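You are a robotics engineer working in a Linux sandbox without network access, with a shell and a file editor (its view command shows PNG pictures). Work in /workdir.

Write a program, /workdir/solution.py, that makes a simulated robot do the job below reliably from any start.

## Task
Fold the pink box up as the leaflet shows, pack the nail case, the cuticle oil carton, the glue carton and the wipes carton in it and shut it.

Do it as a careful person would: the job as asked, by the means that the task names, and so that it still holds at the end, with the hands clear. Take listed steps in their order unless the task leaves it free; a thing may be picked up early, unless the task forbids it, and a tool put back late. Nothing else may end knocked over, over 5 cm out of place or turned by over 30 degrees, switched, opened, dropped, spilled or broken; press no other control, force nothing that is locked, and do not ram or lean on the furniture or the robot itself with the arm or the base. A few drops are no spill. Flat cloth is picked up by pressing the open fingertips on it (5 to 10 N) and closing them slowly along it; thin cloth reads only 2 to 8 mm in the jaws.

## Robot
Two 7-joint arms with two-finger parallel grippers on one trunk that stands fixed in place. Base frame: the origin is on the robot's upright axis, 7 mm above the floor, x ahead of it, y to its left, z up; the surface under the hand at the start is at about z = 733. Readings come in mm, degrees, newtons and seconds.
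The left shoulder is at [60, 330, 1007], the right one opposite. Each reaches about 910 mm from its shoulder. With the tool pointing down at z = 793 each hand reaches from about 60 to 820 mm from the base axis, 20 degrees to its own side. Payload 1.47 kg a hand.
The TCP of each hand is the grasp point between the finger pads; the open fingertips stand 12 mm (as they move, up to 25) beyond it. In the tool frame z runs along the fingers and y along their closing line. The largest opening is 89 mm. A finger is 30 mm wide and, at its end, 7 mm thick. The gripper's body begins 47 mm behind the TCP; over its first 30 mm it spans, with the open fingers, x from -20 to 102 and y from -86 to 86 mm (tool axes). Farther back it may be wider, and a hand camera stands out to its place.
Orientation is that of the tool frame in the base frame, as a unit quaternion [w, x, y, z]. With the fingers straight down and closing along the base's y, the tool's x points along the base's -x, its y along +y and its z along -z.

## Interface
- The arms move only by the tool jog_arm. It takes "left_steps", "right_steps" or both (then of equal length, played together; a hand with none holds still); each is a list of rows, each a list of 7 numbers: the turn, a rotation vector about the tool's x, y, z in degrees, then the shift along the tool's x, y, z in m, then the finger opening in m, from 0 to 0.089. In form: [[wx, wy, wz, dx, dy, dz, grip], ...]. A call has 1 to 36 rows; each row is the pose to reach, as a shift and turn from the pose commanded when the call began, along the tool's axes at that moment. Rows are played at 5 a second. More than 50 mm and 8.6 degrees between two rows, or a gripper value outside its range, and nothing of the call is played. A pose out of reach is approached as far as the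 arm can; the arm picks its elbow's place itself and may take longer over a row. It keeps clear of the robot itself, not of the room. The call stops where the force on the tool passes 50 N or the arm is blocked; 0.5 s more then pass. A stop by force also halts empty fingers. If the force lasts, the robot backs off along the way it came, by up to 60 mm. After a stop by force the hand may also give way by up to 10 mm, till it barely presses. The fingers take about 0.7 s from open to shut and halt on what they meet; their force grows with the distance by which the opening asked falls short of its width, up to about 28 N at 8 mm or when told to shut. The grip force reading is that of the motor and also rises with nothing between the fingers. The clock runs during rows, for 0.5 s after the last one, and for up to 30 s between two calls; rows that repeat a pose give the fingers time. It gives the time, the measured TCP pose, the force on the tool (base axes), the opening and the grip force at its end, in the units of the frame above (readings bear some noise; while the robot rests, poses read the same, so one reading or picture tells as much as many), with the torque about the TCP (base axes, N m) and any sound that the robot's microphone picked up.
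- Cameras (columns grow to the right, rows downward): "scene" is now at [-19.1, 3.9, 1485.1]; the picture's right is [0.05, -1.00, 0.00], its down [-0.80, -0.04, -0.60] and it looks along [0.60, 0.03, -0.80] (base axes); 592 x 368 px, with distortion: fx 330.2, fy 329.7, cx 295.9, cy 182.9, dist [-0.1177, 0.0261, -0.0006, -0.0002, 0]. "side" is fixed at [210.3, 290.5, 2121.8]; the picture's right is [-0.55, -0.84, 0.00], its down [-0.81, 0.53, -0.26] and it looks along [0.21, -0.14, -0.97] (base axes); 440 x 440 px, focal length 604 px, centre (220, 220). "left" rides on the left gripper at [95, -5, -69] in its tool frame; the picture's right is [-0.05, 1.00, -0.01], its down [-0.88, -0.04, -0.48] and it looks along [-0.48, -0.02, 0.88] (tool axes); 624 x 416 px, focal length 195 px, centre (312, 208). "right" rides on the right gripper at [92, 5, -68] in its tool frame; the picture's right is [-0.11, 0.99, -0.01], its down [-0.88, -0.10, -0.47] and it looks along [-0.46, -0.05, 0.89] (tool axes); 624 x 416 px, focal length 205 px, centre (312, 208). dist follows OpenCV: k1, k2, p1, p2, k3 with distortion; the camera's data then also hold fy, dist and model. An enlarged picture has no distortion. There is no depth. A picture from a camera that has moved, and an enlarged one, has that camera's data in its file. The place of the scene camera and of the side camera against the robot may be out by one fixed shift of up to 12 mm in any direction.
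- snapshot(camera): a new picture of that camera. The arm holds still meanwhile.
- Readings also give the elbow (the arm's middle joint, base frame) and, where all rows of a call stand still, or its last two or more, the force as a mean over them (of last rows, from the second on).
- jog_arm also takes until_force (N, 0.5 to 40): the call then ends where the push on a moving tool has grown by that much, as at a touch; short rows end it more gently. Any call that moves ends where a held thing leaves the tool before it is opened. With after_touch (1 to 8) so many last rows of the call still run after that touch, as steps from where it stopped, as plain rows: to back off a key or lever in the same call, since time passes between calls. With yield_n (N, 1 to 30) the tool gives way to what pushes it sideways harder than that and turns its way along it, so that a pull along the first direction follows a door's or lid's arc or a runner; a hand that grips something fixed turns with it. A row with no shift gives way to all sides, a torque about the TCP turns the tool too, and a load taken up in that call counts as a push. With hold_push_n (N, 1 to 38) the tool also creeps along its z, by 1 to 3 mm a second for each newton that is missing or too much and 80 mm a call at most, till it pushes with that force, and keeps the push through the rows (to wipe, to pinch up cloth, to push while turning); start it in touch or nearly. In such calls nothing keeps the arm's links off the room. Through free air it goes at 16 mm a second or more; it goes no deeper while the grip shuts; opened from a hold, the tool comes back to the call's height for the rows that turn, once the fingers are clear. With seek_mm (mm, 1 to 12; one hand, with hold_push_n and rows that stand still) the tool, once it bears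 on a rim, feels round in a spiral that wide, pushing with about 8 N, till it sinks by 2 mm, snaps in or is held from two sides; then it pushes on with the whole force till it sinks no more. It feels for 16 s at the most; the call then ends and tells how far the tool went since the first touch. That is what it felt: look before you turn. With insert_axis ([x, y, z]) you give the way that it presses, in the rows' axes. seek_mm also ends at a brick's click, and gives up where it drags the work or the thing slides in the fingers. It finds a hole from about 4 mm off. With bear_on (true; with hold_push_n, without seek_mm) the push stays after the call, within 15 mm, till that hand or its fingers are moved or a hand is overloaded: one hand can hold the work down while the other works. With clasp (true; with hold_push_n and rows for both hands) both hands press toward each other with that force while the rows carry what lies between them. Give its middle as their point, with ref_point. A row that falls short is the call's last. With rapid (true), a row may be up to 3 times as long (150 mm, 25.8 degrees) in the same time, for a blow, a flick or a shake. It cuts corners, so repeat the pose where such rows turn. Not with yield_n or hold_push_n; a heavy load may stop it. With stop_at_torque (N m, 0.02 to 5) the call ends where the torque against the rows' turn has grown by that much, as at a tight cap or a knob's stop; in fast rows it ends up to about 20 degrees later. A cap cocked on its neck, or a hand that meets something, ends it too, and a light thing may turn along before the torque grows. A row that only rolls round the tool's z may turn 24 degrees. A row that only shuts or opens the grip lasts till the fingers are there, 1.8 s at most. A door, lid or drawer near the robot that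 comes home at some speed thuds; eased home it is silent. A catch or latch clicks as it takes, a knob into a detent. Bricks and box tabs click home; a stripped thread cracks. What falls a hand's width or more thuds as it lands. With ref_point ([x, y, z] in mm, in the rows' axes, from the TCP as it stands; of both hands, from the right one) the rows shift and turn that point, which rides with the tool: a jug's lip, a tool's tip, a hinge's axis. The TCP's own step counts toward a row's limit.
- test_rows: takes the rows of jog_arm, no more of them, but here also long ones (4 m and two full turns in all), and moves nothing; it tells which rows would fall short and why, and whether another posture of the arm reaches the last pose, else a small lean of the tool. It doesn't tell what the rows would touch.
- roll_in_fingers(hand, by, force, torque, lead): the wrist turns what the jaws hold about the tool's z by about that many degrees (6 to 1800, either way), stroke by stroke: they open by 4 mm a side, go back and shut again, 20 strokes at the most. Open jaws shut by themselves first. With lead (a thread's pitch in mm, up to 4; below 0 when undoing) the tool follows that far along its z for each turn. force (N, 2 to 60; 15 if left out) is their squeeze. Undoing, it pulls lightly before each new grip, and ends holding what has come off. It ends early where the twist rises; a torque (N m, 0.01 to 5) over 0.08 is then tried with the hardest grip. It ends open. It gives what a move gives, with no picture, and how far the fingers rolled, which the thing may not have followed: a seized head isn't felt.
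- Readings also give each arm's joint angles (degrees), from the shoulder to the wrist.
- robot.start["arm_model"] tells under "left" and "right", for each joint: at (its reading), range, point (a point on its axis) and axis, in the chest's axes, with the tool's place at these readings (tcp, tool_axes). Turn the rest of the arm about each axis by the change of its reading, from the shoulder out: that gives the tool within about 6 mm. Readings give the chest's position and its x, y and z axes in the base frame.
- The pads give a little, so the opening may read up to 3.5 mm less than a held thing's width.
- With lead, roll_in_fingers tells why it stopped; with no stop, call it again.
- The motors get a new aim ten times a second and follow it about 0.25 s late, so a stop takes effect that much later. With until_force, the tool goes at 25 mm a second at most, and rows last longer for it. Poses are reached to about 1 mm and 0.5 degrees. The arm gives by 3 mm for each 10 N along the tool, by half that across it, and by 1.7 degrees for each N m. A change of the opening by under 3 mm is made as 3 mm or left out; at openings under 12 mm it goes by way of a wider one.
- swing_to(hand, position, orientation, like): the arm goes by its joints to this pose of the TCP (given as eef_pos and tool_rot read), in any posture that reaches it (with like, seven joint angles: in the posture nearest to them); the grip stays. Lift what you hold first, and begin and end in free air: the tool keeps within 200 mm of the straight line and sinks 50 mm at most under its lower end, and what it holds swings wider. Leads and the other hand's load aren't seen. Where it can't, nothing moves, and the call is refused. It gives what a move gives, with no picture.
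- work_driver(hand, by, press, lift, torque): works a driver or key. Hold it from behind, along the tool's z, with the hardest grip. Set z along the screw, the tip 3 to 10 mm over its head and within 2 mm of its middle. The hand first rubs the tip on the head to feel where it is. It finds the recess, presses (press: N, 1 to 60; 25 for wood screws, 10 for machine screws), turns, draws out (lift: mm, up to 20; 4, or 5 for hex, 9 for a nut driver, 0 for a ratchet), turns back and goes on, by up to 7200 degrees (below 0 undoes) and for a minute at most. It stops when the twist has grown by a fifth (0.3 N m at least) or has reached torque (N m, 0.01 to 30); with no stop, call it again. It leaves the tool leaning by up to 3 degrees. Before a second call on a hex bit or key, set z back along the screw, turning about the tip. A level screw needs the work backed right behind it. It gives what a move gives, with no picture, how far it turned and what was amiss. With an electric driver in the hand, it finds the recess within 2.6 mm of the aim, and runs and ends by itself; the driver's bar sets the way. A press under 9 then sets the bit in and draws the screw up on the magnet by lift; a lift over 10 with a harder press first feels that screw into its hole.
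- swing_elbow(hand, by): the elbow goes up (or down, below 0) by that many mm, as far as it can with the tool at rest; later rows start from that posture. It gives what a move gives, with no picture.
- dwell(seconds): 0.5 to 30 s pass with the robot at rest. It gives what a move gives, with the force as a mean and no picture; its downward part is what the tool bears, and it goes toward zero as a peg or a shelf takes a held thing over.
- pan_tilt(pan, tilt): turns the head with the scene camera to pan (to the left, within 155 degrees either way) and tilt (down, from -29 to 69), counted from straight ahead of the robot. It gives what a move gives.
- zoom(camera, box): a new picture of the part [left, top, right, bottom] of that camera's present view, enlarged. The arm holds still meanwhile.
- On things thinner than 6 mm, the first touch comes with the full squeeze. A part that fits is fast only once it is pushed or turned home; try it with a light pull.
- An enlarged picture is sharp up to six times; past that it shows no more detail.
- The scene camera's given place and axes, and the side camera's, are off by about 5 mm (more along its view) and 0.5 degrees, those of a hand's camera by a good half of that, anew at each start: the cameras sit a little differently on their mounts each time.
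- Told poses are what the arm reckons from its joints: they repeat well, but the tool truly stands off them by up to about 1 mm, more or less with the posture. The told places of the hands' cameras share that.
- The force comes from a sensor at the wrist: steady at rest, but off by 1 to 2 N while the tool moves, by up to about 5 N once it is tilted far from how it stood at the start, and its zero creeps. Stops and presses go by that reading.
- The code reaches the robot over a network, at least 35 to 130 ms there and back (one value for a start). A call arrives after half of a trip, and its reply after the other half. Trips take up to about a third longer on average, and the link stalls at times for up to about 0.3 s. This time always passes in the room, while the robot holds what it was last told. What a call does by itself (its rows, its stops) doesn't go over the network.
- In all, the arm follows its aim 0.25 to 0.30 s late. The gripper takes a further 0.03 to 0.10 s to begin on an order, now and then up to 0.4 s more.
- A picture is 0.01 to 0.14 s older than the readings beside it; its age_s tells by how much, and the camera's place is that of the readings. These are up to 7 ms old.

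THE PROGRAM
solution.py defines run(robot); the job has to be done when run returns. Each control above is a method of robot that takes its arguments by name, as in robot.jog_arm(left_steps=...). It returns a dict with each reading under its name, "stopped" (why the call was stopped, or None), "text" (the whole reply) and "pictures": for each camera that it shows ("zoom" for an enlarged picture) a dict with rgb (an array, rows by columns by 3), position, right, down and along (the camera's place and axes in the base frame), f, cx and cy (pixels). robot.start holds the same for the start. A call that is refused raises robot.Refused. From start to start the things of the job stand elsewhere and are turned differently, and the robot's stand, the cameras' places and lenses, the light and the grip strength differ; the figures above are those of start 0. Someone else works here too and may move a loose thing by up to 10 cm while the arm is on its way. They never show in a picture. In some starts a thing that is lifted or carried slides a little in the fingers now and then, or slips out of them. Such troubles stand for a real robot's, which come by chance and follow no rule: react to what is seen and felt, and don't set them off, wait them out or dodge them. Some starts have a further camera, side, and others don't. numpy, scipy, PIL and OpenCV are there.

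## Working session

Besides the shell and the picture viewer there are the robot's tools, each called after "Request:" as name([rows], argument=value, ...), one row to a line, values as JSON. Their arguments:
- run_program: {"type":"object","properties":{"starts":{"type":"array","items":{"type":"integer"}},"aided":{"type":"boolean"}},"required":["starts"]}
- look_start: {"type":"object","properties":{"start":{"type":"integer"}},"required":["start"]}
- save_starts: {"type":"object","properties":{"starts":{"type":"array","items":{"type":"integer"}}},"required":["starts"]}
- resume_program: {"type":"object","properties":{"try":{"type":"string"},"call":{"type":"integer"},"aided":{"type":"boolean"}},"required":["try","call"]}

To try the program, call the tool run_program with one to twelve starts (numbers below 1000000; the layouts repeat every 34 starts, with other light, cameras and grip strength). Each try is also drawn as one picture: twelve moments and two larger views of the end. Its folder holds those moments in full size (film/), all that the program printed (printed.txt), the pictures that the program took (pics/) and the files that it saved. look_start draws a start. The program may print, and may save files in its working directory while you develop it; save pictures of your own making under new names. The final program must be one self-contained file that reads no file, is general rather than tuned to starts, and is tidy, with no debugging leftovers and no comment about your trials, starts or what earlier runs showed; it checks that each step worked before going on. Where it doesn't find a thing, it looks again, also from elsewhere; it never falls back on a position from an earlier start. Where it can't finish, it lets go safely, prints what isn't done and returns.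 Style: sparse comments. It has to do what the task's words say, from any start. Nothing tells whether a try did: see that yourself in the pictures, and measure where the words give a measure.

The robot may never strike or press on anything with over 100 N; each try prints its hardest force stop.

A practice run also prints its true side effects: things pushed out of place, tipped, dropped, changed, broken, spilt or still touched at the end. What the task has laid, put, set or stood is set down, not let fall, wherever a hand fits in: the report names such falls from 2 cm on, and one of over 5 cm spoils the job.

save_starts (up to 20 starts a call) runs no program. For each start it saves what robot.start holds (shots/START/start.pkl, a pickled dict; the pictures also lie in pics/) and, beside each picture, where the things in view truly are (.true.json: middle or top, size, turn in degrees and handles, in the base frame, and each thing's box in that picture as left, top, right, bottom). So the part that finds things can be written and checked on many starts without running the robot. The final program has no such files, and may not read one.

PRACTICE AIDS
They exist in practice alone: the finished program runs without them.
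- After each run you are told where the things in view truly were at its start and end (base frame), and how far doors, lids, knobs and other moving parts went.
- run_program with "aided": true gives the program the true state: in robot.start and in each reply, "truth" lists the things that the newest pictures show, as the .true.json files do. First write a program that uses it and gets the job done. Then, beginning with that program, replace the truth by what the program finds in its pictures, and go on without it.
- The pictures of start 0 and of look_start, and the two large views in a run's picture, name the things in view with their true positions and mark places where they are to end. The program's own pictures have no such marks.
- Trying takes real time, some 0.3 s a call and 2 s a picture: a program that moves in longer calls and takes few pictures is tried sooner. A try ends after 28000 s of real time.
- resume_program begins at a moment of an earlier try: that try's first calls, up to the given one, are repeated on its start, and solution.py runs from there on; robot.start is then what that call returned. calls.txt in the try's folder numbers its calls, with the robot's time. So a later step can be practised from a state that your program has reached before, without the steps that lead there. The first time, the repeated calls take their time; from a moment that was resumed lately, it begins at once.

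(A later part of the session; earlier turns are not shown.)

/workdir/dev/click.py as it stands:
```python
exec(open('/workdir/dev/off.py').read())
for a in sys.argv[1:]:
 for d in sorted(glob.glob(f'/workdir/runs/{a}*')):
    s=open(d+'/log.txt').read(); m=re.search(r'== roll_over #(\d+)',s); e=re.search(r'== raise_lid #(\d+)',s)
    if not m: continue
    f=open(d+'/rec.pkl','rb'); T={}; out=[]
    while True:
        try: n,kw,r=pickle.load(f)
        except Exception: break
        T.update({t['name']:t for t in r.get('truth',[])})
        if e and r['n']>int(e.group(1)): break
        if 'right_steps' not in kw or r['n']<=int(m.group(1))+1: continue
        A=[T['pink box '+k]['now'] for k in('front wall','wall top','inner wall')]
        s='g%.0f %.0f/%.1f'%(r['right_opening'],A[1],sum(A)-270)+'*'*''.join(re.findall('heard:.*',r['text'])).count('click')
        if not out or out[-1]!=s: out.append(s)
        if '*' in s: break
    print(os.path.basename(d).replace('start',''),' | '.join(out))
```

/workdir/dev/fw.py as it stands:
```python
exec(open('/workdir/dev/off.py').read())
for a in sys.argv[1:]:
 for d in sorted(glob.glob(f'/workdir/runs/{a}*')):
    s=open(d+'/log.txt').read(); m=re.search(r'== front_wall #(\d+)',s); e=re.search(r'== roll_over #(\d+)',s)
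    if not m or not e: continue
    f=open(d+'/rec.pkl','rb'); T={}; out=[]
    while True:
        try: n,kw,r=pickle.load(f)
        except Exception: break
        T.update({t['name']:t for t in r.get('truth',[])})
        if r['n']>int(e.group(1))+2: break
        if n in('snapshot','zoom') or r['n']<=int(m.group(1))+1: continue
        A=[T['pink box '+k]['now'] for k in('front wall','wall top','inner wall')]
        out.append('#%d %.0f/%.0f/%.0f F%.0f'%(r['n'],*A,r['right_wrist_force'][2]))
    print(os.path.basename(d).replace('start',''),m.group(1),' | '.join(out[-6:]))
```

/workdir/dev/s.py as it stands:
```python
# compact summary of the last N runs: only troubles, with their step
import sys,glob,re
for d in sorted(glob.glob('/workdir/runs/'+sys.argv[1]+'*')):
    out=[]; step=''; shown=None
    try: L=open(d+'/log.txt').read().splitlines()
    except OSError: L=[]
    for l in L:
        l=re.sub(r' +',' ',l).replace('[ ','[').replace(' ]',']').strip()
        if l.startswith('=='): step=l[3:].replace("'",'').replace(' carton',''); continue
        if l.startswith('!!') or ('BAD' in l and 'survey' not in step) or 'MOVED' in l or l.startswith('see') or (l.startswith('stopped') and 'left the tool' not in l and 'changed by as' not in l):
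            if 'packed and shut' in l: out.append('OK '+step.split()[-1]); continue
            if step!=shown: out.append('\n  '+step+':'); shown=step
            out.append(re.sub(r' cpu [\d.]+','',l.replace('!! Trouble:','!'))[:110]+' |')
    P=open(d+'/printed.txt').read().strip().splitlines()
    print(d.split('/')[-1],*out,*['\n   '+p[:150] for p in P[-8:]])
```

Request:
run_program(starts=[93,92,90,95,77,76,78,79], aided=true)

```text
start 93: the program ran to its end; ended at 658 s after 424 calls; force stops 0; side effects: none; picture: runs/075_start93/film.png
truly, at the start (base frame, mm): pink box middle [544.0, 410.0, 733.0], turned -8.0 degrees; nail case middle [692.0, 55.0, 745.0], turned 180.0 degrees; pink box inside top [545.0, 412.0, 735.0], turned -8.0 degrees; cuticle oil carton middle [647.0, -7.0, 748.0], turned -64.0 degrees; glue carton middle [587.0, -26.0, 746.0], turned -134.0 degrees; wipes carton middle [528.0, -84.0, 745.0], turned 122.0 degrees; order tray middle [621.0, -4.0, 736.0], turned -147.0 degrees; pink box left front ear middle [418.0, 309.0, 733.0], turned to -0.0 degrees (shut 90.0, open 0.0); pink box inner wall middle [520.0, 242.0, 733.0], turned to 0.0 degrees (shut 90.0, open 0.0); pink box wall top middle [524.0, 268.0, 733.0], turned to -0.0 degrees (shut 90.0, open 0.0); pink box front wall middle [528.0, 295.0, 733.0], turned to -0.0 degrees (shut 90.0, open 0.0); pink box left side middle [435.0, 426.0, 733.0], turned to 0.0 degrees (shut 90.0, open 0.0); pink box right front ear middle [637.0, 278.0, 733.0], turned to -0.0 degrees (shut 90.0, open 0.0); pink box left back ear middle [451.0, 540.0, 733.0], turned to 0.0 degrees (shut 90.0, open 0.0)
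truly, at the end (base frame, mm): pink box middle [524.0, 216.0, 733.0], turned -1.0 degrees; nail case middle [489.0, 248.0, 744.0], turned 179.0 degrees; pink box inside top [524.0, 217.0, 735.0], turned -1.0 degrees; cuticle oil carton middle [499.0, 176.0, 747.0], turned 179.0 degrees; glue carton middle [558.0, 261.0, 745.0], turned 180.0 degrees; wipes carton middle [561.0, 214.0, 744.0], turned 179.0 degrees; pink box lid middle [524.0, 223.0, 782.0], turned to 92.0 degrees (shut 90.0, open 0.0); pink box right back ear middle [585.0, 303.0, 758.0], turned to 89.4 degrees (shut 90.0, open 0.0); pink box back wall middle [525.0, 308.0, 757.0], turned to 87.3 degrees (shut 90.0, open 0.0); pink box left back ear middle [465.0, 305.0, 758.0], turned to 89.4 degrees (shut 90.0, open 0.0); pink box right lid wing middle [606.0, 218.0, 764.0], turned to 91.3 degrees (shut 90.0, open 0.0); pink box right side middle [611.0, 214.0, 757.0], turned to 89.3 degrees (shut 90.0, open 0.0); pink box left lid wing middle [443.0, 221.0, 764.0], turned to 92.3 degrees (shut 90.0, open 0.0); pink box wall top middle [523.0, 127.0, 781.0], turned to 90.0 degrees (shut 90.0, open 0.0); pink box left side middle [437.0, 217.0, 757.0], turned to 89.3 degrees (shut 90.0, open 0.0); pink box lid flap middle [523.0, 135.0, 764.0], turned to 86.2 degrees (shut 90.0, open 0.0)
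truly, parts that move: pink box left front ear turns from 90 (shut) to 0 (open) degrees: -0 at the start, -42.3 to 160.2 on the way, 89.6 at the end; pink box inner wall turns from 90 (shut) to 0 (open) degrees: 0 at the start, 0 to 109 on the way, 90.5 at the end; pink box wall top turns from 90 (shut) to 0 (open) degrees: -0 at the start, -0.1 to 97.6 on the way, 90 at the end; pink box front wall turns from 90 (shut) to 0 (open) degrees: -0 at the start, -0.3 to 90.5 on the way, 89.5 at the end; pink box left side turns from 90 (shut) to 0 (open) degrees: 0 at the start, 0 to 150 on the way, 89.3 at the end; pink box right front ear turns from 90 (shut) to 0 (open) degrees: -0 at the start, -42.4 to 160.3 on the way, 89.6 at the end; pink box left back ear turns from 90 (shut) to 0 (open) degrees: 0 at the start, -42.2 to 159.7 on the way, 89.4 at the end; pink box right side turns from 90 (shut) to 0 (open) degrees: 0 at the start, 0 to 150.3 on the way, 89.3 at the end

start 92: the program ran to its end; ended at 663 s after 421 calls; force stops 0; side effects: none; picture: runs/075_start92/film.png
truly, at the start (base frame, mm): pink box middle [473.0, 345.0, 735.0], turned 25.0 degrees; nail case middle [707.0, -89.0, 746.0], turned 88.0 degrees; pink box inside top [472.0, 347.0, 736.0], turned 25.0 degrees; cuticle oil carton middle [666.0, -29.0, 749.0], turned -175.0 degrees; glue carton middle [655.0, 10.0, 747.0], turned -172.0 degrees; wipes carton middle [651.0, 74.0, 746.0], turned -15.0 degrees; pink box back wall middle [424.0, 450.0, 735.0], turned to -0.0 degrees (shut 90.0, open 0.0); pink box right back ear middle [524.0, 496.0, 735.0], turned to 0.0 degrees (shut 90.0, open 0.0); pink box right side middle [573.0, 392.0, 735.0], turned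 to 0.0 degrees (shut 90.0, open 0.0); pink box left back ear middle [324.0, 403.0, 735.0], turned to 0.0 degrees (shut 90.0, open 0.0); pink box lid middle [377.0, 550.0, 735.0], turned to -0.0 degrees (shut 90.0, open 0.0); pink box right lid wing middle [467.0, 596.0, 735.0], turned to 0.0 degrees (shut 90.0, open 0.0); pink box left side middle [372.0, 299.0, 735.0], turned to 0.0 degrees (shut 90.0, open 0.0); pink box front wall middle [521.0, 240.0, 735.0], turned to -0.0 degrees (shut 90.0, open 0.0); pink box left lid wing middle [285.0, 511.0, 735.0], turned to 0.0 degrees (shut 90.0, open 0.0); pink box right front ear middle [622.0, 285.0, 735.0], turned to -0.0 degrees (shut 90.0, open 0.0)
truly, at the end (base frame, mm): pink box middle [486.0, 211.0, 735.0], turned 1.0 degrees; nail case middle [450.0, 243.0, 745.0], turned -179.0 degrees; pink box inside top [486.0, 213.0, 736.0], turned 1.0 degrees; cuticle oil carton middle [464.0, 167.0, 748.0], turned -179.0 degrees; glue carton middle [518.0, 261.0, 746.0], turned -179.0 degrees; wipes carton middle [521.0, 210.0, 745.0], turned 1.0 degrees; pink box lid middle [486.0, 219.0, 785.0], turned to 91.3 degrees (shut 90.0, open 0.0); pink box right back ear middle [544.0, 301.0, 759.0], turned to 89.4 degrees (shut 90.0, open 0.0); pink box back wall middle [484.0, 304.0, 759.0], turned to 87.2 degrees (shut 90.0, open 0.0); pink box right lid wing middle [568.0, 217.0, 766.0], turned to 89.5 degrees (shut 90.0, open 0.0); pink box right side middle [573.0, 213.0, 759.0], turned to 89.1 degrees (shut 90.0, open 0.0); pink box left back ear middle [424.0, 298.0, 759.0], turned to 89.4 degrees (shut 90.0, open 0.0); pink box wall top middle [488.0, 123.0, 783.0], turned to 82.9 degrees (shut 90.0, open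 0.0); pink box left lid wing middle [403.0, 213.0, 766.0], turned to 88.9 degrees (shut 90.0, open 0.0); pink box lid flap middle [488.0, 131.0, 768.0], turned to 86.9 degrees (shut 90.0, open 0.0); pink box left side middle [399.0, 209.0, 759.0], turned to 89.3 degrees (shut 90.0, open 0.0)
truly, parts that move: pink box back wall turns from 90 (shut) to 0 (open) degrees: -0 at the start, -0 to 89.7 on the way, 87.2 at the end; pink box right back ear turns from 90 (shut) to 0 (open) degrees: 0 at the start, -42.1 to 157.9 on the way, 89.4 at the end; pink box right side turns from 90 (shut) to 0 (open) degrees: 0 at the start, 0 to 150.2 on the way, 89.1 at the end; pink box left back ear turns from 90 (shut) to 0 (open) degrees: 0 at the start, -41.5 to 158.8 on the way, 89.4 at the end; pink box lid turns from 90 (shut) to 0 (open) degrees: -0 at the start, -1.2 to 91.3 on the way, 91.3 at the end; pink box right lid wing turns from 90 (shut) to 0 (open) degrees: 0 at the start, 0 to 159 on the way, 89.5 at the end; pink box left side turns from 90 (shut) to 0 (open) degrees: 0 at the start, 0 to 149.9 on the way, 89.3 at the end; pink box front wall turns from 90 (shut) to 0 (open) degrees: -0 at the start, -0.8 to 90.6 on the way, 89.5 at the end

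start 90: the program ran to its end; ended at 699 s after 448 calls; force stops 0; side effects: none; picture: runs/075_start90/film.png
truly, at the start (base frame, mm): pink box middle [513.0, 364.0, 740.0], turned -17.0 degrees; nail case middle [617.0, -36.0, 751.0], turned -26.0 degrees; pink box inside top [514.0, 366.0, 741.0], turned -17.0 degrees; cuticle oil carton middle [572.0, 9.0, 755.0], turned 73.0 degrees; glue carton middle [520.0, 44.0, 752.0], turned -147.0 degrees; wipes carton middle [447.0, 68.0, 751.0], turned -124.0 degrees; pink box left front ear middle [374.0, 283.0, 740.0], turned to -0.0 degrees (shut 90.0, open 0.0); pink box front wall middle [480.0, 253.0, 740.0], turned to -0.0 degrees (shut 90.0, open 0.0); pink box wall top middle [472.0, 227.0, 740.0], turned to -0.0 degrees (shut 90.0, open 0.0); pink box left side middle [407.0, 396.0, 740.0], turned to 0.0 degrees (shut 90.0, open 0.0); pink box inner wall middle [465.0, 201.0, 740.0], turned to 0.0 degrees (shut 90.0, open 0.0); order tray middle [545.0, 22.0, 743.0], turned 151.0 degrees; pink box right front ear middle [586.0, 220.0, 740.0], turned to -0.0 degrees (shut 90.0, open 0.0); pink box left back ear middle [440.0, 506.0, 740.0], turned to 0.0 degrees (shut 90.0, open 0.0); pink box right side middle [619.0, 333.0, 740.0], turned to 0.0 degrees (shut 90.0, open 0.0); pink box back wall middle [546.0, 475.0, 740.0], turned to -0.0 degrees (shut 90.0, open 0.0)
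truly, at the end (base frame, mm): pink box middle [440.0, 277.0, 740.0], turned 4.0 degrees; nail case middle [403.0, 307.0, 750.0], turned 4.0 degrees; pink box inside top [440.0, 278.0, 741.0], turned 4.0 degrees; cuticle oil carton middle [418.0, 235.0, 754.0], turned 4.0 degrees; glue carton middle [472.0, 325.0, 751.0], turned -176.0 degrees; wipes carton middle [478.0, 279.0, 750.0], turned 4.0 degrees; pink box right lid wing middle [521.0, 286.0, 772.0], turned to 91.8 degrees (shut 90.0, open 0.0); pink box lid middle [439.0, 284.0, 790.0], turned to 91.2 degrees (shut 90.0, open 0.0); pink box right side middle [527.0, 283.0, 764.0], turned to 89.1 degrees (shut 90.0, open 0.0); pink box right back ear middle [494.0, 369.0, 764.0], turned to 89.4 degrees (shut 90.0, open 0.0); pink box wall top middle [446.0, 188.0, 788.0], turned to 85.9 degrees (shut 90.0, open 0.0); pink box back wall middle [434.0, 369.0, 764.0], turned to 87.2 degrees (shut 90.0, open 0.0); pink box right front ear middle [503.0, 192.0, 765.0], turned to 89.6 degrees (shut 90.0, open 0.0); pink box lid flap middle [445.0, 197.0, 773.0], turned to 87.6 degrees (shut 90.0, open 0.0); pink box inner wall middle [446.0, 192.0, 765.0], turned to 93.8 degrees (shut 90.0, open 0.0); pink box front wall middle [446.0, 185.0, 764.0], turned to 89.4 degrees (shut 90.0, open 0.0)
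truly, parts that move: pink box left front ear turns from 90 (shut) to 0 (open) degrees: -0 at the start, -38.5 to 160.7 on the way, 89.6 at the end; pink box front wall turns from 90 (shut) to 0 (open) degrees: -0 at the start, -0.4 to 90.6 on the way, 89.4 at the end; pink box wall top turns from 90 (shut) to 0 (open) degrees: -0 at the start, -0.1 to 97.8 on the way, 85.9 at the end; pink box left side turns from 90 (shut) to 0 (open) degrees: 0 at the start, 0 to 149.1 on the way, 89.1 at the end; pink box inner wall turns from 90 (shut) to 0 (open) degrees: 0 at the start, 0 to 109.2 on the way, 93.8 at the end; pink box right front ear turns from 90 (shut) to 0 (open) degrees: -0 at the start, -36.7 to 160.5 on the way, 89.6 at the end; pink box left back ear turns from 90 (shut) to 0 (open) degrees: 0 at the start, -38.5 to 159.1 on the way, 89.4 at the end; pink box right side turns from 90 (shut) to 0 (open) degrees: 0 at the start, 0 to 148.8 on the way, 89.1 at the end

start 95: the program ran to its end; ended at 653 s after 429 calls; force stops 0; side effects: none; picture: runs/075_start95/film.png
truly, at the start (base frame, mm): pink box middle [508.0, 245.0, 751.0], turned -152.0 degrees; nail case middle [466.0, -192.0, 763.0], turned 128.0 degrees; pink box inside top [509.0, 243.0, 753.0], turned -152.0 degrees; cuticle oil carton middle [540.0, -179.0, 766.0], turned 85.0 degrees; glue carton middle [593.0, -220.0, 764.0], turned 57.0 degrees; wipes carton middle [672.0, -194.0, 763.0], turned 75.0 degrees; order tray middle [561.0, -195.0, 754.0], turned -7.0 degrees; pink box right side middle [410.0, 193.0, 751.0], turned to 0.0 degrees (shut 90.0, open 0.0); pink box right back ear middle [464.0, 91.0, 751.0], turned to 0.0 degrees (shut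 90.0, open 0.0); pink box back wall middle [562.0, 142.0, 751.0], turned to -0.0 degrees (shut 90.0, open 0.0); pink box right lid wing middle [525.0, -5.0, 751.0], turned to 0.0 degrees (shut 90.0, open 0.0); pink box right front ear middle [356.0, 298.0, 751.0], turned to -0.0 degrees (shut 90.0, open 0.0); pink box lid middle [613.0, 44.0, 751.0], turned to 0.0 degrees (shut 90.0, open 0.0); pink box front wall middle [455.0, 347.0, 751.0], turned to -0.0 degrees (shut 90.0, open 0.0); pink box left side middle [606.0, 296.0, 751.0], turned to 0.0 degrees (shut 90.0, open 0.0); pink box left back ear middle [660.0, 193.0, 751.0], turned to 0.0 degrees (shut 90.0, open 0.0)
truly, at the end (base frame, mm): pink box middle [454.0, 145.0, 751.0], turned -19.0 degrees; nail case middle [432.0, 189.0, 762.0], turned 161.0 degrees; pink box inside top [455.0, 146.0, 753.0], turned -19.0 degrees; cuticle oil carton middle [419.0, 114.0, 765.0], turned -19.0 degrees; glue carton middle [505.0, 176.0, 763.0], turned -19.0 degrees; wipes carton middle [488.0, 132.0, 762.0], turned -19.0 degrees; pink box back wall middle [484.0, 232.0, 775.0], turned to 87.3 degrees (shut 90.0, open 0.0); order tray middle [560.0, -195.0, 754.0], turned -7.0 degrees; pink box left back ear middle [426.0, 248.0, 775.0], turned to 89.4 degrees (shut 90.0, open 0.0); pink box lid middle [456.0, 151.0, 800.0], turned to 92.1 degrees (shut 90.0, open 0.0); pink box right lid wing middle [533.0, 121.0, 781.0], turned to 88.0 degrees (shut 90.0, open 0.0); pink box right side middle [536.0, 116.0, 775.0], turned to 89.6 degrees (shut 90.0, open 0.0); pink box left lid wing middle [377.0, 175.0, 781.0], turned to 88.8 degrees (shut 90.0, open 0.0); pink box right front ear middle [480.0, 42.0, 776.0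], turned to 89.6 degrees (shut 90.0, open 0.0); pink box wall top middle [425.0, 61.0, 800.0], turned to 83.0 degrees (shut 90.0, open 0.0); pink box left side middle [372.0, 173.0, 775.0], turned to 89.7 degrees (shut 90.0, open 0.0)
truly, parts that move: pink box right side turns from 90 (shut) to 0 (open) degrees: 0 at the start, 0 to 151.1 on the way, 89.6 at the end; pink box right back ear turns from 90 (shut) to 0 (open) degrees: 0 at the start, -45.4 to 160 on the way, 89.4 at the end; pink box back wall turns from 90 (shut) to 0 (open) degrees: -0 at the start, -0.1 to 90.1 on the way, 87.3 at the end; pink box right lid wing turns from 90 (shut) to 0 (open) degrees: 0 at the start, 0 to 159.3 on the way, 88 at the end; pink box right front ear turns from 90 (shut) to 0 (open) degrees: -0 at the start, -45.5 to 161 on the way, 89.6 at the end; pink box lid turns from 90 (shut) to 0 (open) degrees: 0 at the start, -1.3 to 92.2 on the way, 92.1 at the end; pink box front wall turns from 90 (shut) to 0 (open) degrees: -0 at the start, -0.1 to 90.5 on the way, 89.5 at the end; pink box left side turns from 90 (shut) to 0 (open) degrees: 0 at the start, 0 to 150.3 on the way, 89.7 at the end

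start 77: the program ran to its end; ended at 666 s after 428 calls; force stops 0; side effects: none; picture: runs/075_start77/film.png
truly, at the start (base frame, mm): pink box middle [499.0, 432.0, 734.0], turned 11.0 degrees; nail case middle [644.0, -21.0, 747.0], turned 129.0 degrees; pink box inside top [498.0, 433.0, 736.0], turned 11.0 degrees; cuticle oil carton middle [595.0, 27.0, 748.0], turned -120.0 degrees; glue carton middle [549.0, 68.0, 747.0], turned -134.0 degrees; wipes carton middle [533.0, 129.0, 747.0], turned 179.0 degrees; order tray middle [587.0, 51.0, 738.0], turned 135.0 degrees; pink box front wall middle [520.0, 318.0, 734.0], turned to -0.0 degrees (shut 90.0, open 0.0); pink box left side middle [390.0, 411.0, 734.0], turned to 0.0 degrees (shut 90.0, open 0.0); pink box left front ear middle [412.0, 295.0, 734.0], turned to -0.0 degrees (shut 90.0, open 0.0); pink box wall top middle [526.0, 291.0, 734.0], turned to -0.0 degrees (shut 90.0, open 0.0); pink box inner wall middle [531.0, 264.0, 734.0], turned to 0.0 degrees (shut 90.0, open 0.0); pink box right side middle [607.0, 452.0, 734.0], turned to 0.0 degrees (shut 90.0, open 0.0); pink box right front ear middle [629.0, 337.0, 734.0], turned to -0.0 degrees (shut 90.0, open 0.0); pink box back wall middle [477.0, 545.0, 734.0], turned to -0.0 degrees (shut 90.0, open 0.0); pink box left back ear middle [369.0, 524.0, 734.0], turned to 0.0 degrees (shut 90.0, open 0.0)
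truly, at the end (base frame, mm): pink box middle [420.0, 303.0, 734.0], turned 11.0 degrees; nail case middle [381.0, 329.0, 746.0], turned -169.0 degrees; pink box inside top [420.0, 305.0, 736.0], turned 11.0 degrees; cuticle oil carton middle [405.0, 258.0, 747.0], turned -169.0 degrees; glue carton middle [445.0, 354.0, 745.0], turned -169.0 degrees; wipes carton middle [457.0, 309.0, 746.0], turned -169.0 degrees; pink box right lid wing middle [499.0, 322.0, 765.0], turned to 93.1 degrees (shut 90.0, open 0.0); pink box lid middle [419.0, 310.0, 784.0], turned to 91.9 degrees (shut 90.0, open 0.0); pink box right side middle [505.0, 319.0, 759.0], turned to 89.4 degrees (shut 90.0, open 0.0); pink box wall top middle [437.0, 216.0, 782.0], turned to 90.9 degrees (shut 90.0, open 0.0); pink box right front ear middle [493.0, 227.0, 759.0], turned to 89.6 degrees (shut 90.0, open 0.0); pink box lid flap middle [435.0, 224.0, 765.0], turned to 86.6 degrees (shut 90.0, open 0.0); pink box inner wall middle [436.0, 219.0, 759.0], turned to 89.4 degrees (shut 90.0, open 0.0); pink box front wall middle [437.0, 213.0, 759.0], turned to 89.4 degrees (shut 90.0, open 0.0); pink box back wall middle [403.0, 394.0, 759.0], turned to 87.3 degrees (shut 90.0, open 0.0); box leaflet middle [796.0, 499.0, 866.0], turned -84.0 degrees
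truly, parts that move: pink box front wall turns from 90 (shut) to 0 (open) degrees: -0 at the start, -0.1 to 90.5 on the way, 89.4 at the end; pink box left side turns from 90 (shut) to 0 (open) degrees: 0 at the start, 0 to 148.8 on the way, 89.4 at the end; pink box left front ear turns from 90 (shut) to 0 (open) degrees: -0 at the start, -37.6 to 159.7 on the way, 89.6 at the end; pink box wall top turns from 90 (shut) to 0 (open) degrees: -0 at the start, -0.1 to 98.1 on the way, 90.9 at the end; pink box inner wall turns from 90 (shut) to 0 (open) degrees: 0 at the start, 0 to 109.4 on the way, 89.4 at the end; pink box right side turns from 90 (shut) to 0 (open) degrees: 0 at the start, 0 to 151.1 on the way, 89.4 at the end; pink box right front ear turns from 90 (shut) to 0 (open) degrees: -0 at the start, -45.8 to 161.1 on the way, 89.6 at the end; pink box back wall turns from 90 (shut) to 0 (open) degrees: -0 at the start, -0 to 89.4 on the way, 87.3 at the end

start 76: the program ran to its end; ended at 670 s after 428 calls; force stops 0; side effects: none; picture: runs/075_start76/film.png
truly, at the start (base frame, mm): pink box middle [480.0, 343.0, 741.0], turned 13.0 degrees; nail case middle [459.0, -31.0, 753.0], turned 126.0 degrees; pink box inside top [480.0, 345.0, 743.0], turned 13.0 degrees; cuticle oil carton middle [525.0, -78.0, 757.0], turned 40.0 degrees; glue carton middle [555.0, -124.0, 754.0], turned 57.0 degrees; wipes carton middle [610.0, -128.0, 752.0], turned -133.0 degrees; pink box left side middle [372.0, 318.0, 741.0], turned to 0.0 degrees (shut 90.0, open 0.0); pink box front wall middle [506.0, 230.0, 741.0], turned to -0.0 degrees (shut 90.0, open 0.0); pink box left front ear middle [399.0, 204.0, 741.0], turned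 to -0.0 degrees (shut 90.0, open 0.0); order tray middle [528.0, -90.0, 744.0], turned -37.0 degrees; pink box wall top middle [512.0, 204.0, 741.0], turned to -0.0 degrees (shut 90.0, open 0.0); pink box back wall middle [454.0, 456.0, 741.0], turned to -0.0 degrees (shut 90.0, open 0.0); pink box left back ear middle [347.0, 430.0, 741.0], turned to 0.0 degrees (shut 90.0, open 0.0); pink box inner wall middle [519.0, 177.0, 741.0], turned to 0.0 degrees (shut 90.0, open 0.0); pink box right side middle [588.0, 368.0, 741.0], turned to 0.0 degrees (shut 90.0, open 0.0); pink box right front ear middle [614.0, 254.0, 741.0], turned to -0.0 degrees (shut 90.0, open 0.0)
truly, at the end (base frame, mm): pink box middle [417.0, 192.0, 741.0], turned 13.0 degrees; nail case middle [377.0, 215.0, 752.0], turned -166.0 degrees; pink box inside top [417.0, 193.0, 743.0], turned 13.0 degrees; cuticle oil carton middle [403.0, 147.0, 756.0], turned 13.0 degrees; glue carton middle [441.0, 245.0, 753.0], turned 14.0 degrees; wipes carton middle [454.0, 198.0, 751.0], turned -167.0 degrees; pink box right lid wing middle [496.0, 214.0, 771.0], turned to 90.4 degrees (shut 90.0, open 0.0); pink box right side middle [501.0, 211.0, 765.0], turned to 89.9 degrees (shut 90.0, open 0.0); pink box lid middle [415.0, 199.0, 790.0], turned to 92.1 degrees (shut 90.0, open 0.0); box leaflet middle [818.0, 328.0, 872.0], turned -79.0 degrees; order tray middle [529.0, -91.0, 744.0], turned -37.0 degrees; pink box back wall middle [396.0, 282.0, 765.0], turned to 87.3 degrees (shut 90.0, open 0.0); pink box wall top middle [437.0, 106.0, 790.0], turned to 84.0 degrees (shut 90.0, open 0.0); pink box right front ear middle [493.0, 119.0, 765.0], turned to 89.6 degrees (shut 90.0, open 0.0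); pink box left back ear middle [339.0, 264.0, 765.0], turned to 89.4 degrees (shut 90.0, open 0.0); pink box lid flap middle [436.0, 113.0, 771.0], turned to 86.1 degrees (shut 90.0, open 0.0)
truly, parts that move: pink box left side turns from 90 (shut) to 0 (open) degrees: 0 at the start, 0 to 151 on the way, 90.1 at the end; pink box front wall turns from 90 (shut) to 0 (open) degrees: -0 at the start, -0.2 to 90.6 on the way, 89.5 at the end; pink box left front ear turns from 90 (shut) to 0 (open) degrees: -0 at the start, -46.1 to 159.9 on the way, 89.6 at the end; pink box wall top turns from 90 (shut) to 0 (open) degrees: -0 at the start, -0.1 to 98.2 on the way, 84 at the end; pink box back wall turns from 90 (shut) to 0 (open) degrees: -0 at the start, -0 to 89.8 on the way, 87.3 at the end; pink box left back ear turns from 90 (shut) to 0 (open) degrees: 0 at the start, -46.1 to 159.6 on the way, 89.4 at the end; pink box inner wall turns from 90 (shut) to 0 (open) degrees: 0 at the start, 0 to 108.7 on the way, 96.5 at the end; pink box right side turns from 90 (shut) to 0 (open) degrees: 0 at the start, 0 to 151.6 on the way, 89.9 at the end

start 78: the program ran to its end; ended at 691 s after 444 calls; force stops 0; side effects: none; picture: runs/075_start78/film.png
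truly, at the start (base frame, mm): pink box middle [560.0, 289.0, 737.0], turned -4.0 degrees; nail case middle [608.0, -92.0, 750.0], turned 28.0 degrees; pink box inside top [560.0, 291.0, 739.0], turned -4.0 degrees; cuticle oil carton middle [531.0, -94.0, 751.0], turned -94.0 degrees; glue carton middle [478.0, -79.0, 750.0], turned -99.0 degrees; wipes carton middle [417.0, -82.0, 749.0], turned 156.0 degrees; pink box left front ear middle [440.0, 181.0, 737.0], turned to -0.0 degrees (shut 90.0, open 0.0); pink box left side middle [449.0, 298.0, 737.0], turned to 0.0 degrees (shut 90.0, open 0.0); pink box front wall middle [551.0, 174.0, 737.0], turned to -0.0 degrees (shut 90.0, open 0.0); pink box left back ear middle [458.0, 413.0, 737.0], turned to 0.0 degrees (shut 90.0, open 0.0); pink box wall top middle [549.0, 147.0, 737.0], turned to -0.0 degrees (shut 90.0, open 0.0); order tray middle [516.0, -78.0, 740.0], turned -177.0 degrees; pink box inner wall middle [546.0, 120.0, 737.0], turned to 0.0 degrees (shut 90.0, open 0.0); pink box back wall middle [569.0, 405.0, 737.0], turned to -0.0 degrees (shut 90.0, open 0.0); pink box right front ear middle [661.0, 164.0, 737.0], turned to -0.0 degrees (shut 90.0, open 0.0); pink box right side middle [670.0, 281.0, 737.0], turned to 0.0 degrees (shut 90.0, open 0.0)
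truly, at the end (base frame, mm): pink box middle [459.0, 157.0, 737.0], turned -6.0 degrees; nail case middle [427.0, 195.0, 748.0], turned 174.0 degrees; pink box inside top [459.0, 159.0, 739.0], turned -6.0 degrees; cuticle oil carton middle [430.0, 121.0, 750.0], turned 175.0 degrees; glue carton middle [498.0, 199.0, 749.0], turned 175.0 degrees; wipes carton middle [497.0, 152.0, 748.0], turned 174.0 degrees; pink box back wall middle [469.0, 249.0, 761.0], turned to 87.3 degrees (shut 90.0, open 0.0); pink box lid middle [460.0, 164.0, 787.0], turned to 91.8 degrees (shut 90.0, open 0.0); pink box right lid wing middle [541.0, 152.0, 768.0], turned to 89.4 degrees (shut 90.0, open 0.0); order tray middle [516.0, -78.0, 740.0], turned -177.0 degrees; box leaflet middle [824.0, 300.0, 868.0], turned -87.0 degrees; pink box left back ear middle [409.0, 251.0, 761.0], turned to 89.4 degrees (shut 90.0, open 0.0); pink box right side middle [545.0, 148.0, 761.0], turned to 89.7 degrees (shut 90.0, open 0.0); pink box wall top middle [450.0, 69.0, 785.0], turned to 93.3 degrees (shut 90.0, open 0.0); pink box left lid wing middle [377.0, 169.0, 768.0], turned to 87.8 degrees (shut 90.0, open 0.0); pink box right front ear middle [507.0, 63.0, 761.0], turned to 89.6 degrees (shut 90.0, open 0.0)
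truly, parts that move: pink box left front ear turns from 90 (shut) to 0 (open) degrees: -0 at the start, -45.7 to 160.3 on the way, 89.6 at the end; pink box left side turns from 90 (shut) to 0 (open) degrees: 0 at the start, 0 to 150.9 on the way, 90 at the end; pink box front wall turns from 90 (shut) to 0 (open) degrees: -0 at the start, -0.3 to 90.5 on the way, 89.5 at the end; pink box left back ear turns from 90 (shut) to 0 (open) degrees: 0 at the start, -45.6 to 162.2 on the way, 89.4 at the end; pink box wall top turns from 90 (shut) to 0 (open) degrees: -0 at the start, -0.1 to 97.3 on the way, 93.3 at the end; pink box inner wall turns from 90 (shut) to 0 (open) degrees: 0 at the start, 0 to 109.5 on the way, 87.2 at the end; pink box back wall turns from 90 (shut) to 0 (open) degrees: -0 at the start, -0 to 89.7 on the way, 87.3 at the end; pink box right front ear turns from 90 (shut) to 0 (open) degrees: -0 at the start, -38.8 to 159.9 on the way, 89.6 at the end

start 79: the program ran to its end; ended at 651 s after 422 calls; force stops 0; side effects: none; picture: runs/075_start79/film.png
truly, at the start (base frame, mm): pink box middle [521.0, 111.0, 747.0], turned 9.0 degrees; nail case middle [590.0, -166.0, 759.0], turned -146.0 degrees; pink box inside top [520.0, 113.0, 749.0], turned 9.0 degrees; cuticle oil carton middle [641.0, -227.0, 761.0], turned 46.0 degrees; glue carton middle [682.0, -268.0, 759.0], turned -102.0 degrees; wipes carton middle [693.0, -352.0, 758.0], turned 16.0 degrees; pink box left side middle [411.0, 94.0, 747.0], turned to 0.0 degrees (shut 90.0, open 0.0); pink box left back ear middle [393.0, 208.0, 747.0], turned to 0.0 degrees (shut 90.0, open 0.0); pink box left front ear middle [430.0, -22.0, 747.0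], turned to -0.0 degrees (shut 90.0, open 0.0); pink box back wall middle [502.0, 226.0, 747.0], turned to -0.0 degrees (shut 90.0, open 0.0); pink box front wall middle [539.0, -3.0, 747.0], turned to -0.0 degrees (shut 90.0, open 0.0); pink box left lid wing middle [385.0, 322.0, 747.0], turned to 0.0 degrees (shut 90.0, open 0.0); pink box inner wall middle [547.0, -57.0, 747.0], turned to 0.0 degrees (shut 90.0, open 0.0); pink box wall top middle [543.0, -30.0, 747.0], turned to -0.0 degrees (shut 90.0, open 0.0); order tray middle [644.0, -240.0, 750.0], turned -55.0 degrees; pink box lid middle [485.0, 335.0, 747.0], turned to 0.0 degrees (shut 90.0, open 0.0)
truly, at the end (base frame, mm): pink box middle [505.0, 116.0, 747.0], turned 10.0 degrees; nail case middle [465.0, 141.0, 758.0], turned 9.0 degrees; pink box inside top [505.0, 117.0, 749.0], turned 10.0 degrees; cuticle oil carton middle [489.0, 71.0, 760.0], turned 10.0 degrees; glue carton middle [532.0, 167.0, 758.0], turned -170.0 degrees; wipes carton middle [543.0, 120.0, 757.0], turned 10.0 degrees; pink box right back ear middle [549.0, 213.0, 771.0], turned to 89.4 degrees (shut 90.0, open 0.0); pink box back wall middle [490.0, 207.0, 771.0], turned to 87.3 degrees (shut 90.0, open 0.0); pink box wall top middle [520.0, 28.0, 795.0], turned to 88.5 degrees (shut 90.0, open 0.0); pink box lid middle [504.0, 123.0, 797.0], turned to 91.7 degrees (shut 90.0, open 0.0); order tray middle [646.0, -239.0, 750.0], turned -55.0 degrees; pink box right lid wing middle [585.0, 133.0, 778.0], turned to 90.0 degrees (shut 90.0, open 0.0); pink box left back ear middle [432.0, 193.0, 771.0], turned to 89.4 degrees (shut 90.0, open 0.0); pink box lid flap middle [519.0, 36.0, 779.0], turned to 86.4 degrees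 (shut 90.0, open 0.0); pink box front wall middle [521.0, 25.0, 771.0], turned to 89.5 degrees (shut 90.0, open 0.0); pink box right side middle [591.0, 130.0, 771.0], turned to 89.5 degrees (shut 90.0, open 0.0)
truly, parts that move: pink box left side turns from 90 (shut) to 0 (open) degrees: 0 at the start, 0 to 151.3 on the way, 90.1 at the end; pink box left back ear turns from 90 (shut) to 0 (open) degrees: 0 at the start, -47.2 to 160 on the way, 89.4 at the end; pink box left front ear turns from 90 (shut) to 0 (open) degrees: -0 at the start, -47.3 to 161 on the way, 89.6 at the end; pink box back wall turns from 90 (shut) to 0 (open) degrees: -0 at the start, -0 to 89.4 on the way, 87.3 at the end; pink box front wall turns from 90 (shut) to 0 (open) degrees: -0 at the start, -0.6 to 90.5 on the way, 89.5 at the end; pink box left lid wing turns from 90 (shut) to 0 (open) degrees: 0 at the start, 0 to 157.8 on the way, 89.2 at the end; pink box inner wall turns from 90 (shut) to 0 (open) degrees: 0 at the start, 0 to 109.3 on the way, 92 at the end; pink box wall top turns from 90 (shut) to 0 (open) degrees: -0 at the start, -0 to 98 on the way, 88.5 at the end
```

```bash
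cd /workdir; python3 dev/s.py 075; python3 dev/fw.py 075 | cut -c1-200; python3 dev/click.py 075 | cut -c1-250
```

```text
075_start76 
  roll_over #154 t266: ! the right arm fell short | 
  pack[glue] #325 t535: ! a finger met something above the glue carton | OK t663
075_start77 
  roll_over #178 t287: ! the right arm fell short | OK t658
075_start78 
  roll_over #166 t282: ! the right arm fell short | 
  pack[glue] #337 t550: ! a finger met something above the glue carton | OK t678
075_start79 
  roll_over #171 t279: ! the right arm fell short | OK t644
075_start90 
  roll_over #172 t284: ! the right arm fell short | 
  pack[nail case] #296 t502: ! a finger met something above the nail case | OK t693
075_start92 
  roll_over #169 t280: ! the right arm fell short | OK t656
075_start93 
  roll_over #168 t270: ! the right arm fell short | OK t651
075_start95 
  roll_over #189 t308: ! the right arm fell short | OK t646
075_76 125 #148 91/96/12 F4 | #149 90/98/26 F6 | #150 88/97/32 F6 | #151 50/56/14 F-0 | #155 89/56/14 F-1 | #156 90/98/49 F6
075_77 149 #172 90/94/12 F3 | #173 88/98/19 F7 | #174 88/98/21 F7 | #175 49/55/8 F0 | #179 89/55/8 F-1 | #180 90/98/46 F9
075_78 137 #160 87/97/12 F4 | #161 87/97/19 F7 | #162 88/97/21 F6 | #163 48/56/8 F-1 | #167 90/55/8 F-2 | #168 90/97/51 F3
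075_79 142 #165 90/97/12 F4 | #166 89/98/30 F4 | #167 88/97/32 F4 | #168 49/55/15 F-0 | #172 90/55/15 F-3 | #173 90/98/49 F7
075_90 144 #166 91/83/12 F4 | #167 88/98/19 F7 | #168 88/98/20 F7 | #169 49/55/8 F-0 | #173 89/55/8 F-2 | #174 90/98/51 F5
075_92 141 #163 91/96/12 F5 | #164 89/98/20 F7 | #165 88/98/22 F7 | #166 50/56/9 F0 | #170 88/56/9 F-2 | #171 90/98/47 F8
075_93 139 #162 90/93/12 F4 | #163 87/97/17 F7 | #164 87/97/18 F7 | #165 48/55/6 F0 | #169 90/55/6 F-2 | #170 90/98/51 F-0
075_95 161 #183 88/97/12 F4 | #184 87/97/21 F7 | #185 88/97/24 F6 | #186 48/55/10 F-0 | #190 88/55/10 F-2 | #191 90/98/49 F7
075_76 g34 98/-32.7 | g20 80/-14.7 | g9 71/0.0 | g9 72/0.1 | g10 81/0.0**
075_77 g34 98/-35.1 | g23 91/-20.2 | g16 75/-10.8 | g13 70/-5.7 | g9 71/0.0 | g9 71/0.6 | g10 81/0.1**
075_78 g32 97/-31.7 | g22 90/-19.4 | g17 77/-11.9 | g10 71/0.0 | g9 71/0.3 | g10 81/0.0**
075_79 g32 98/-32.3 | g20 84/-16.5 | g9 71/0.1 | g9 72/0.1 | g9 81/0.1**
075_90 g33 98/-31.1 | g21 85/-17.2 | g9 71/0.1 | g9 71/0.2 | g10 81/0.0**
075_92 g33 98/-34.0 | g21 86/-17.6 | g9 71/0.0 | g9 71/0.1 | g10 80/0.1**
075_93 g32 98/-30.9 | g32 98/-30.8 | g19 80/-14.4 | g9 71/0.1 | g9 72/0.2 | g10 81/0.1**
075_95 g32 98/-32.1 | g21 86/-17.3 | g9 71/0.1 | g9 72/0.2 | g10 81/0.1**
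```

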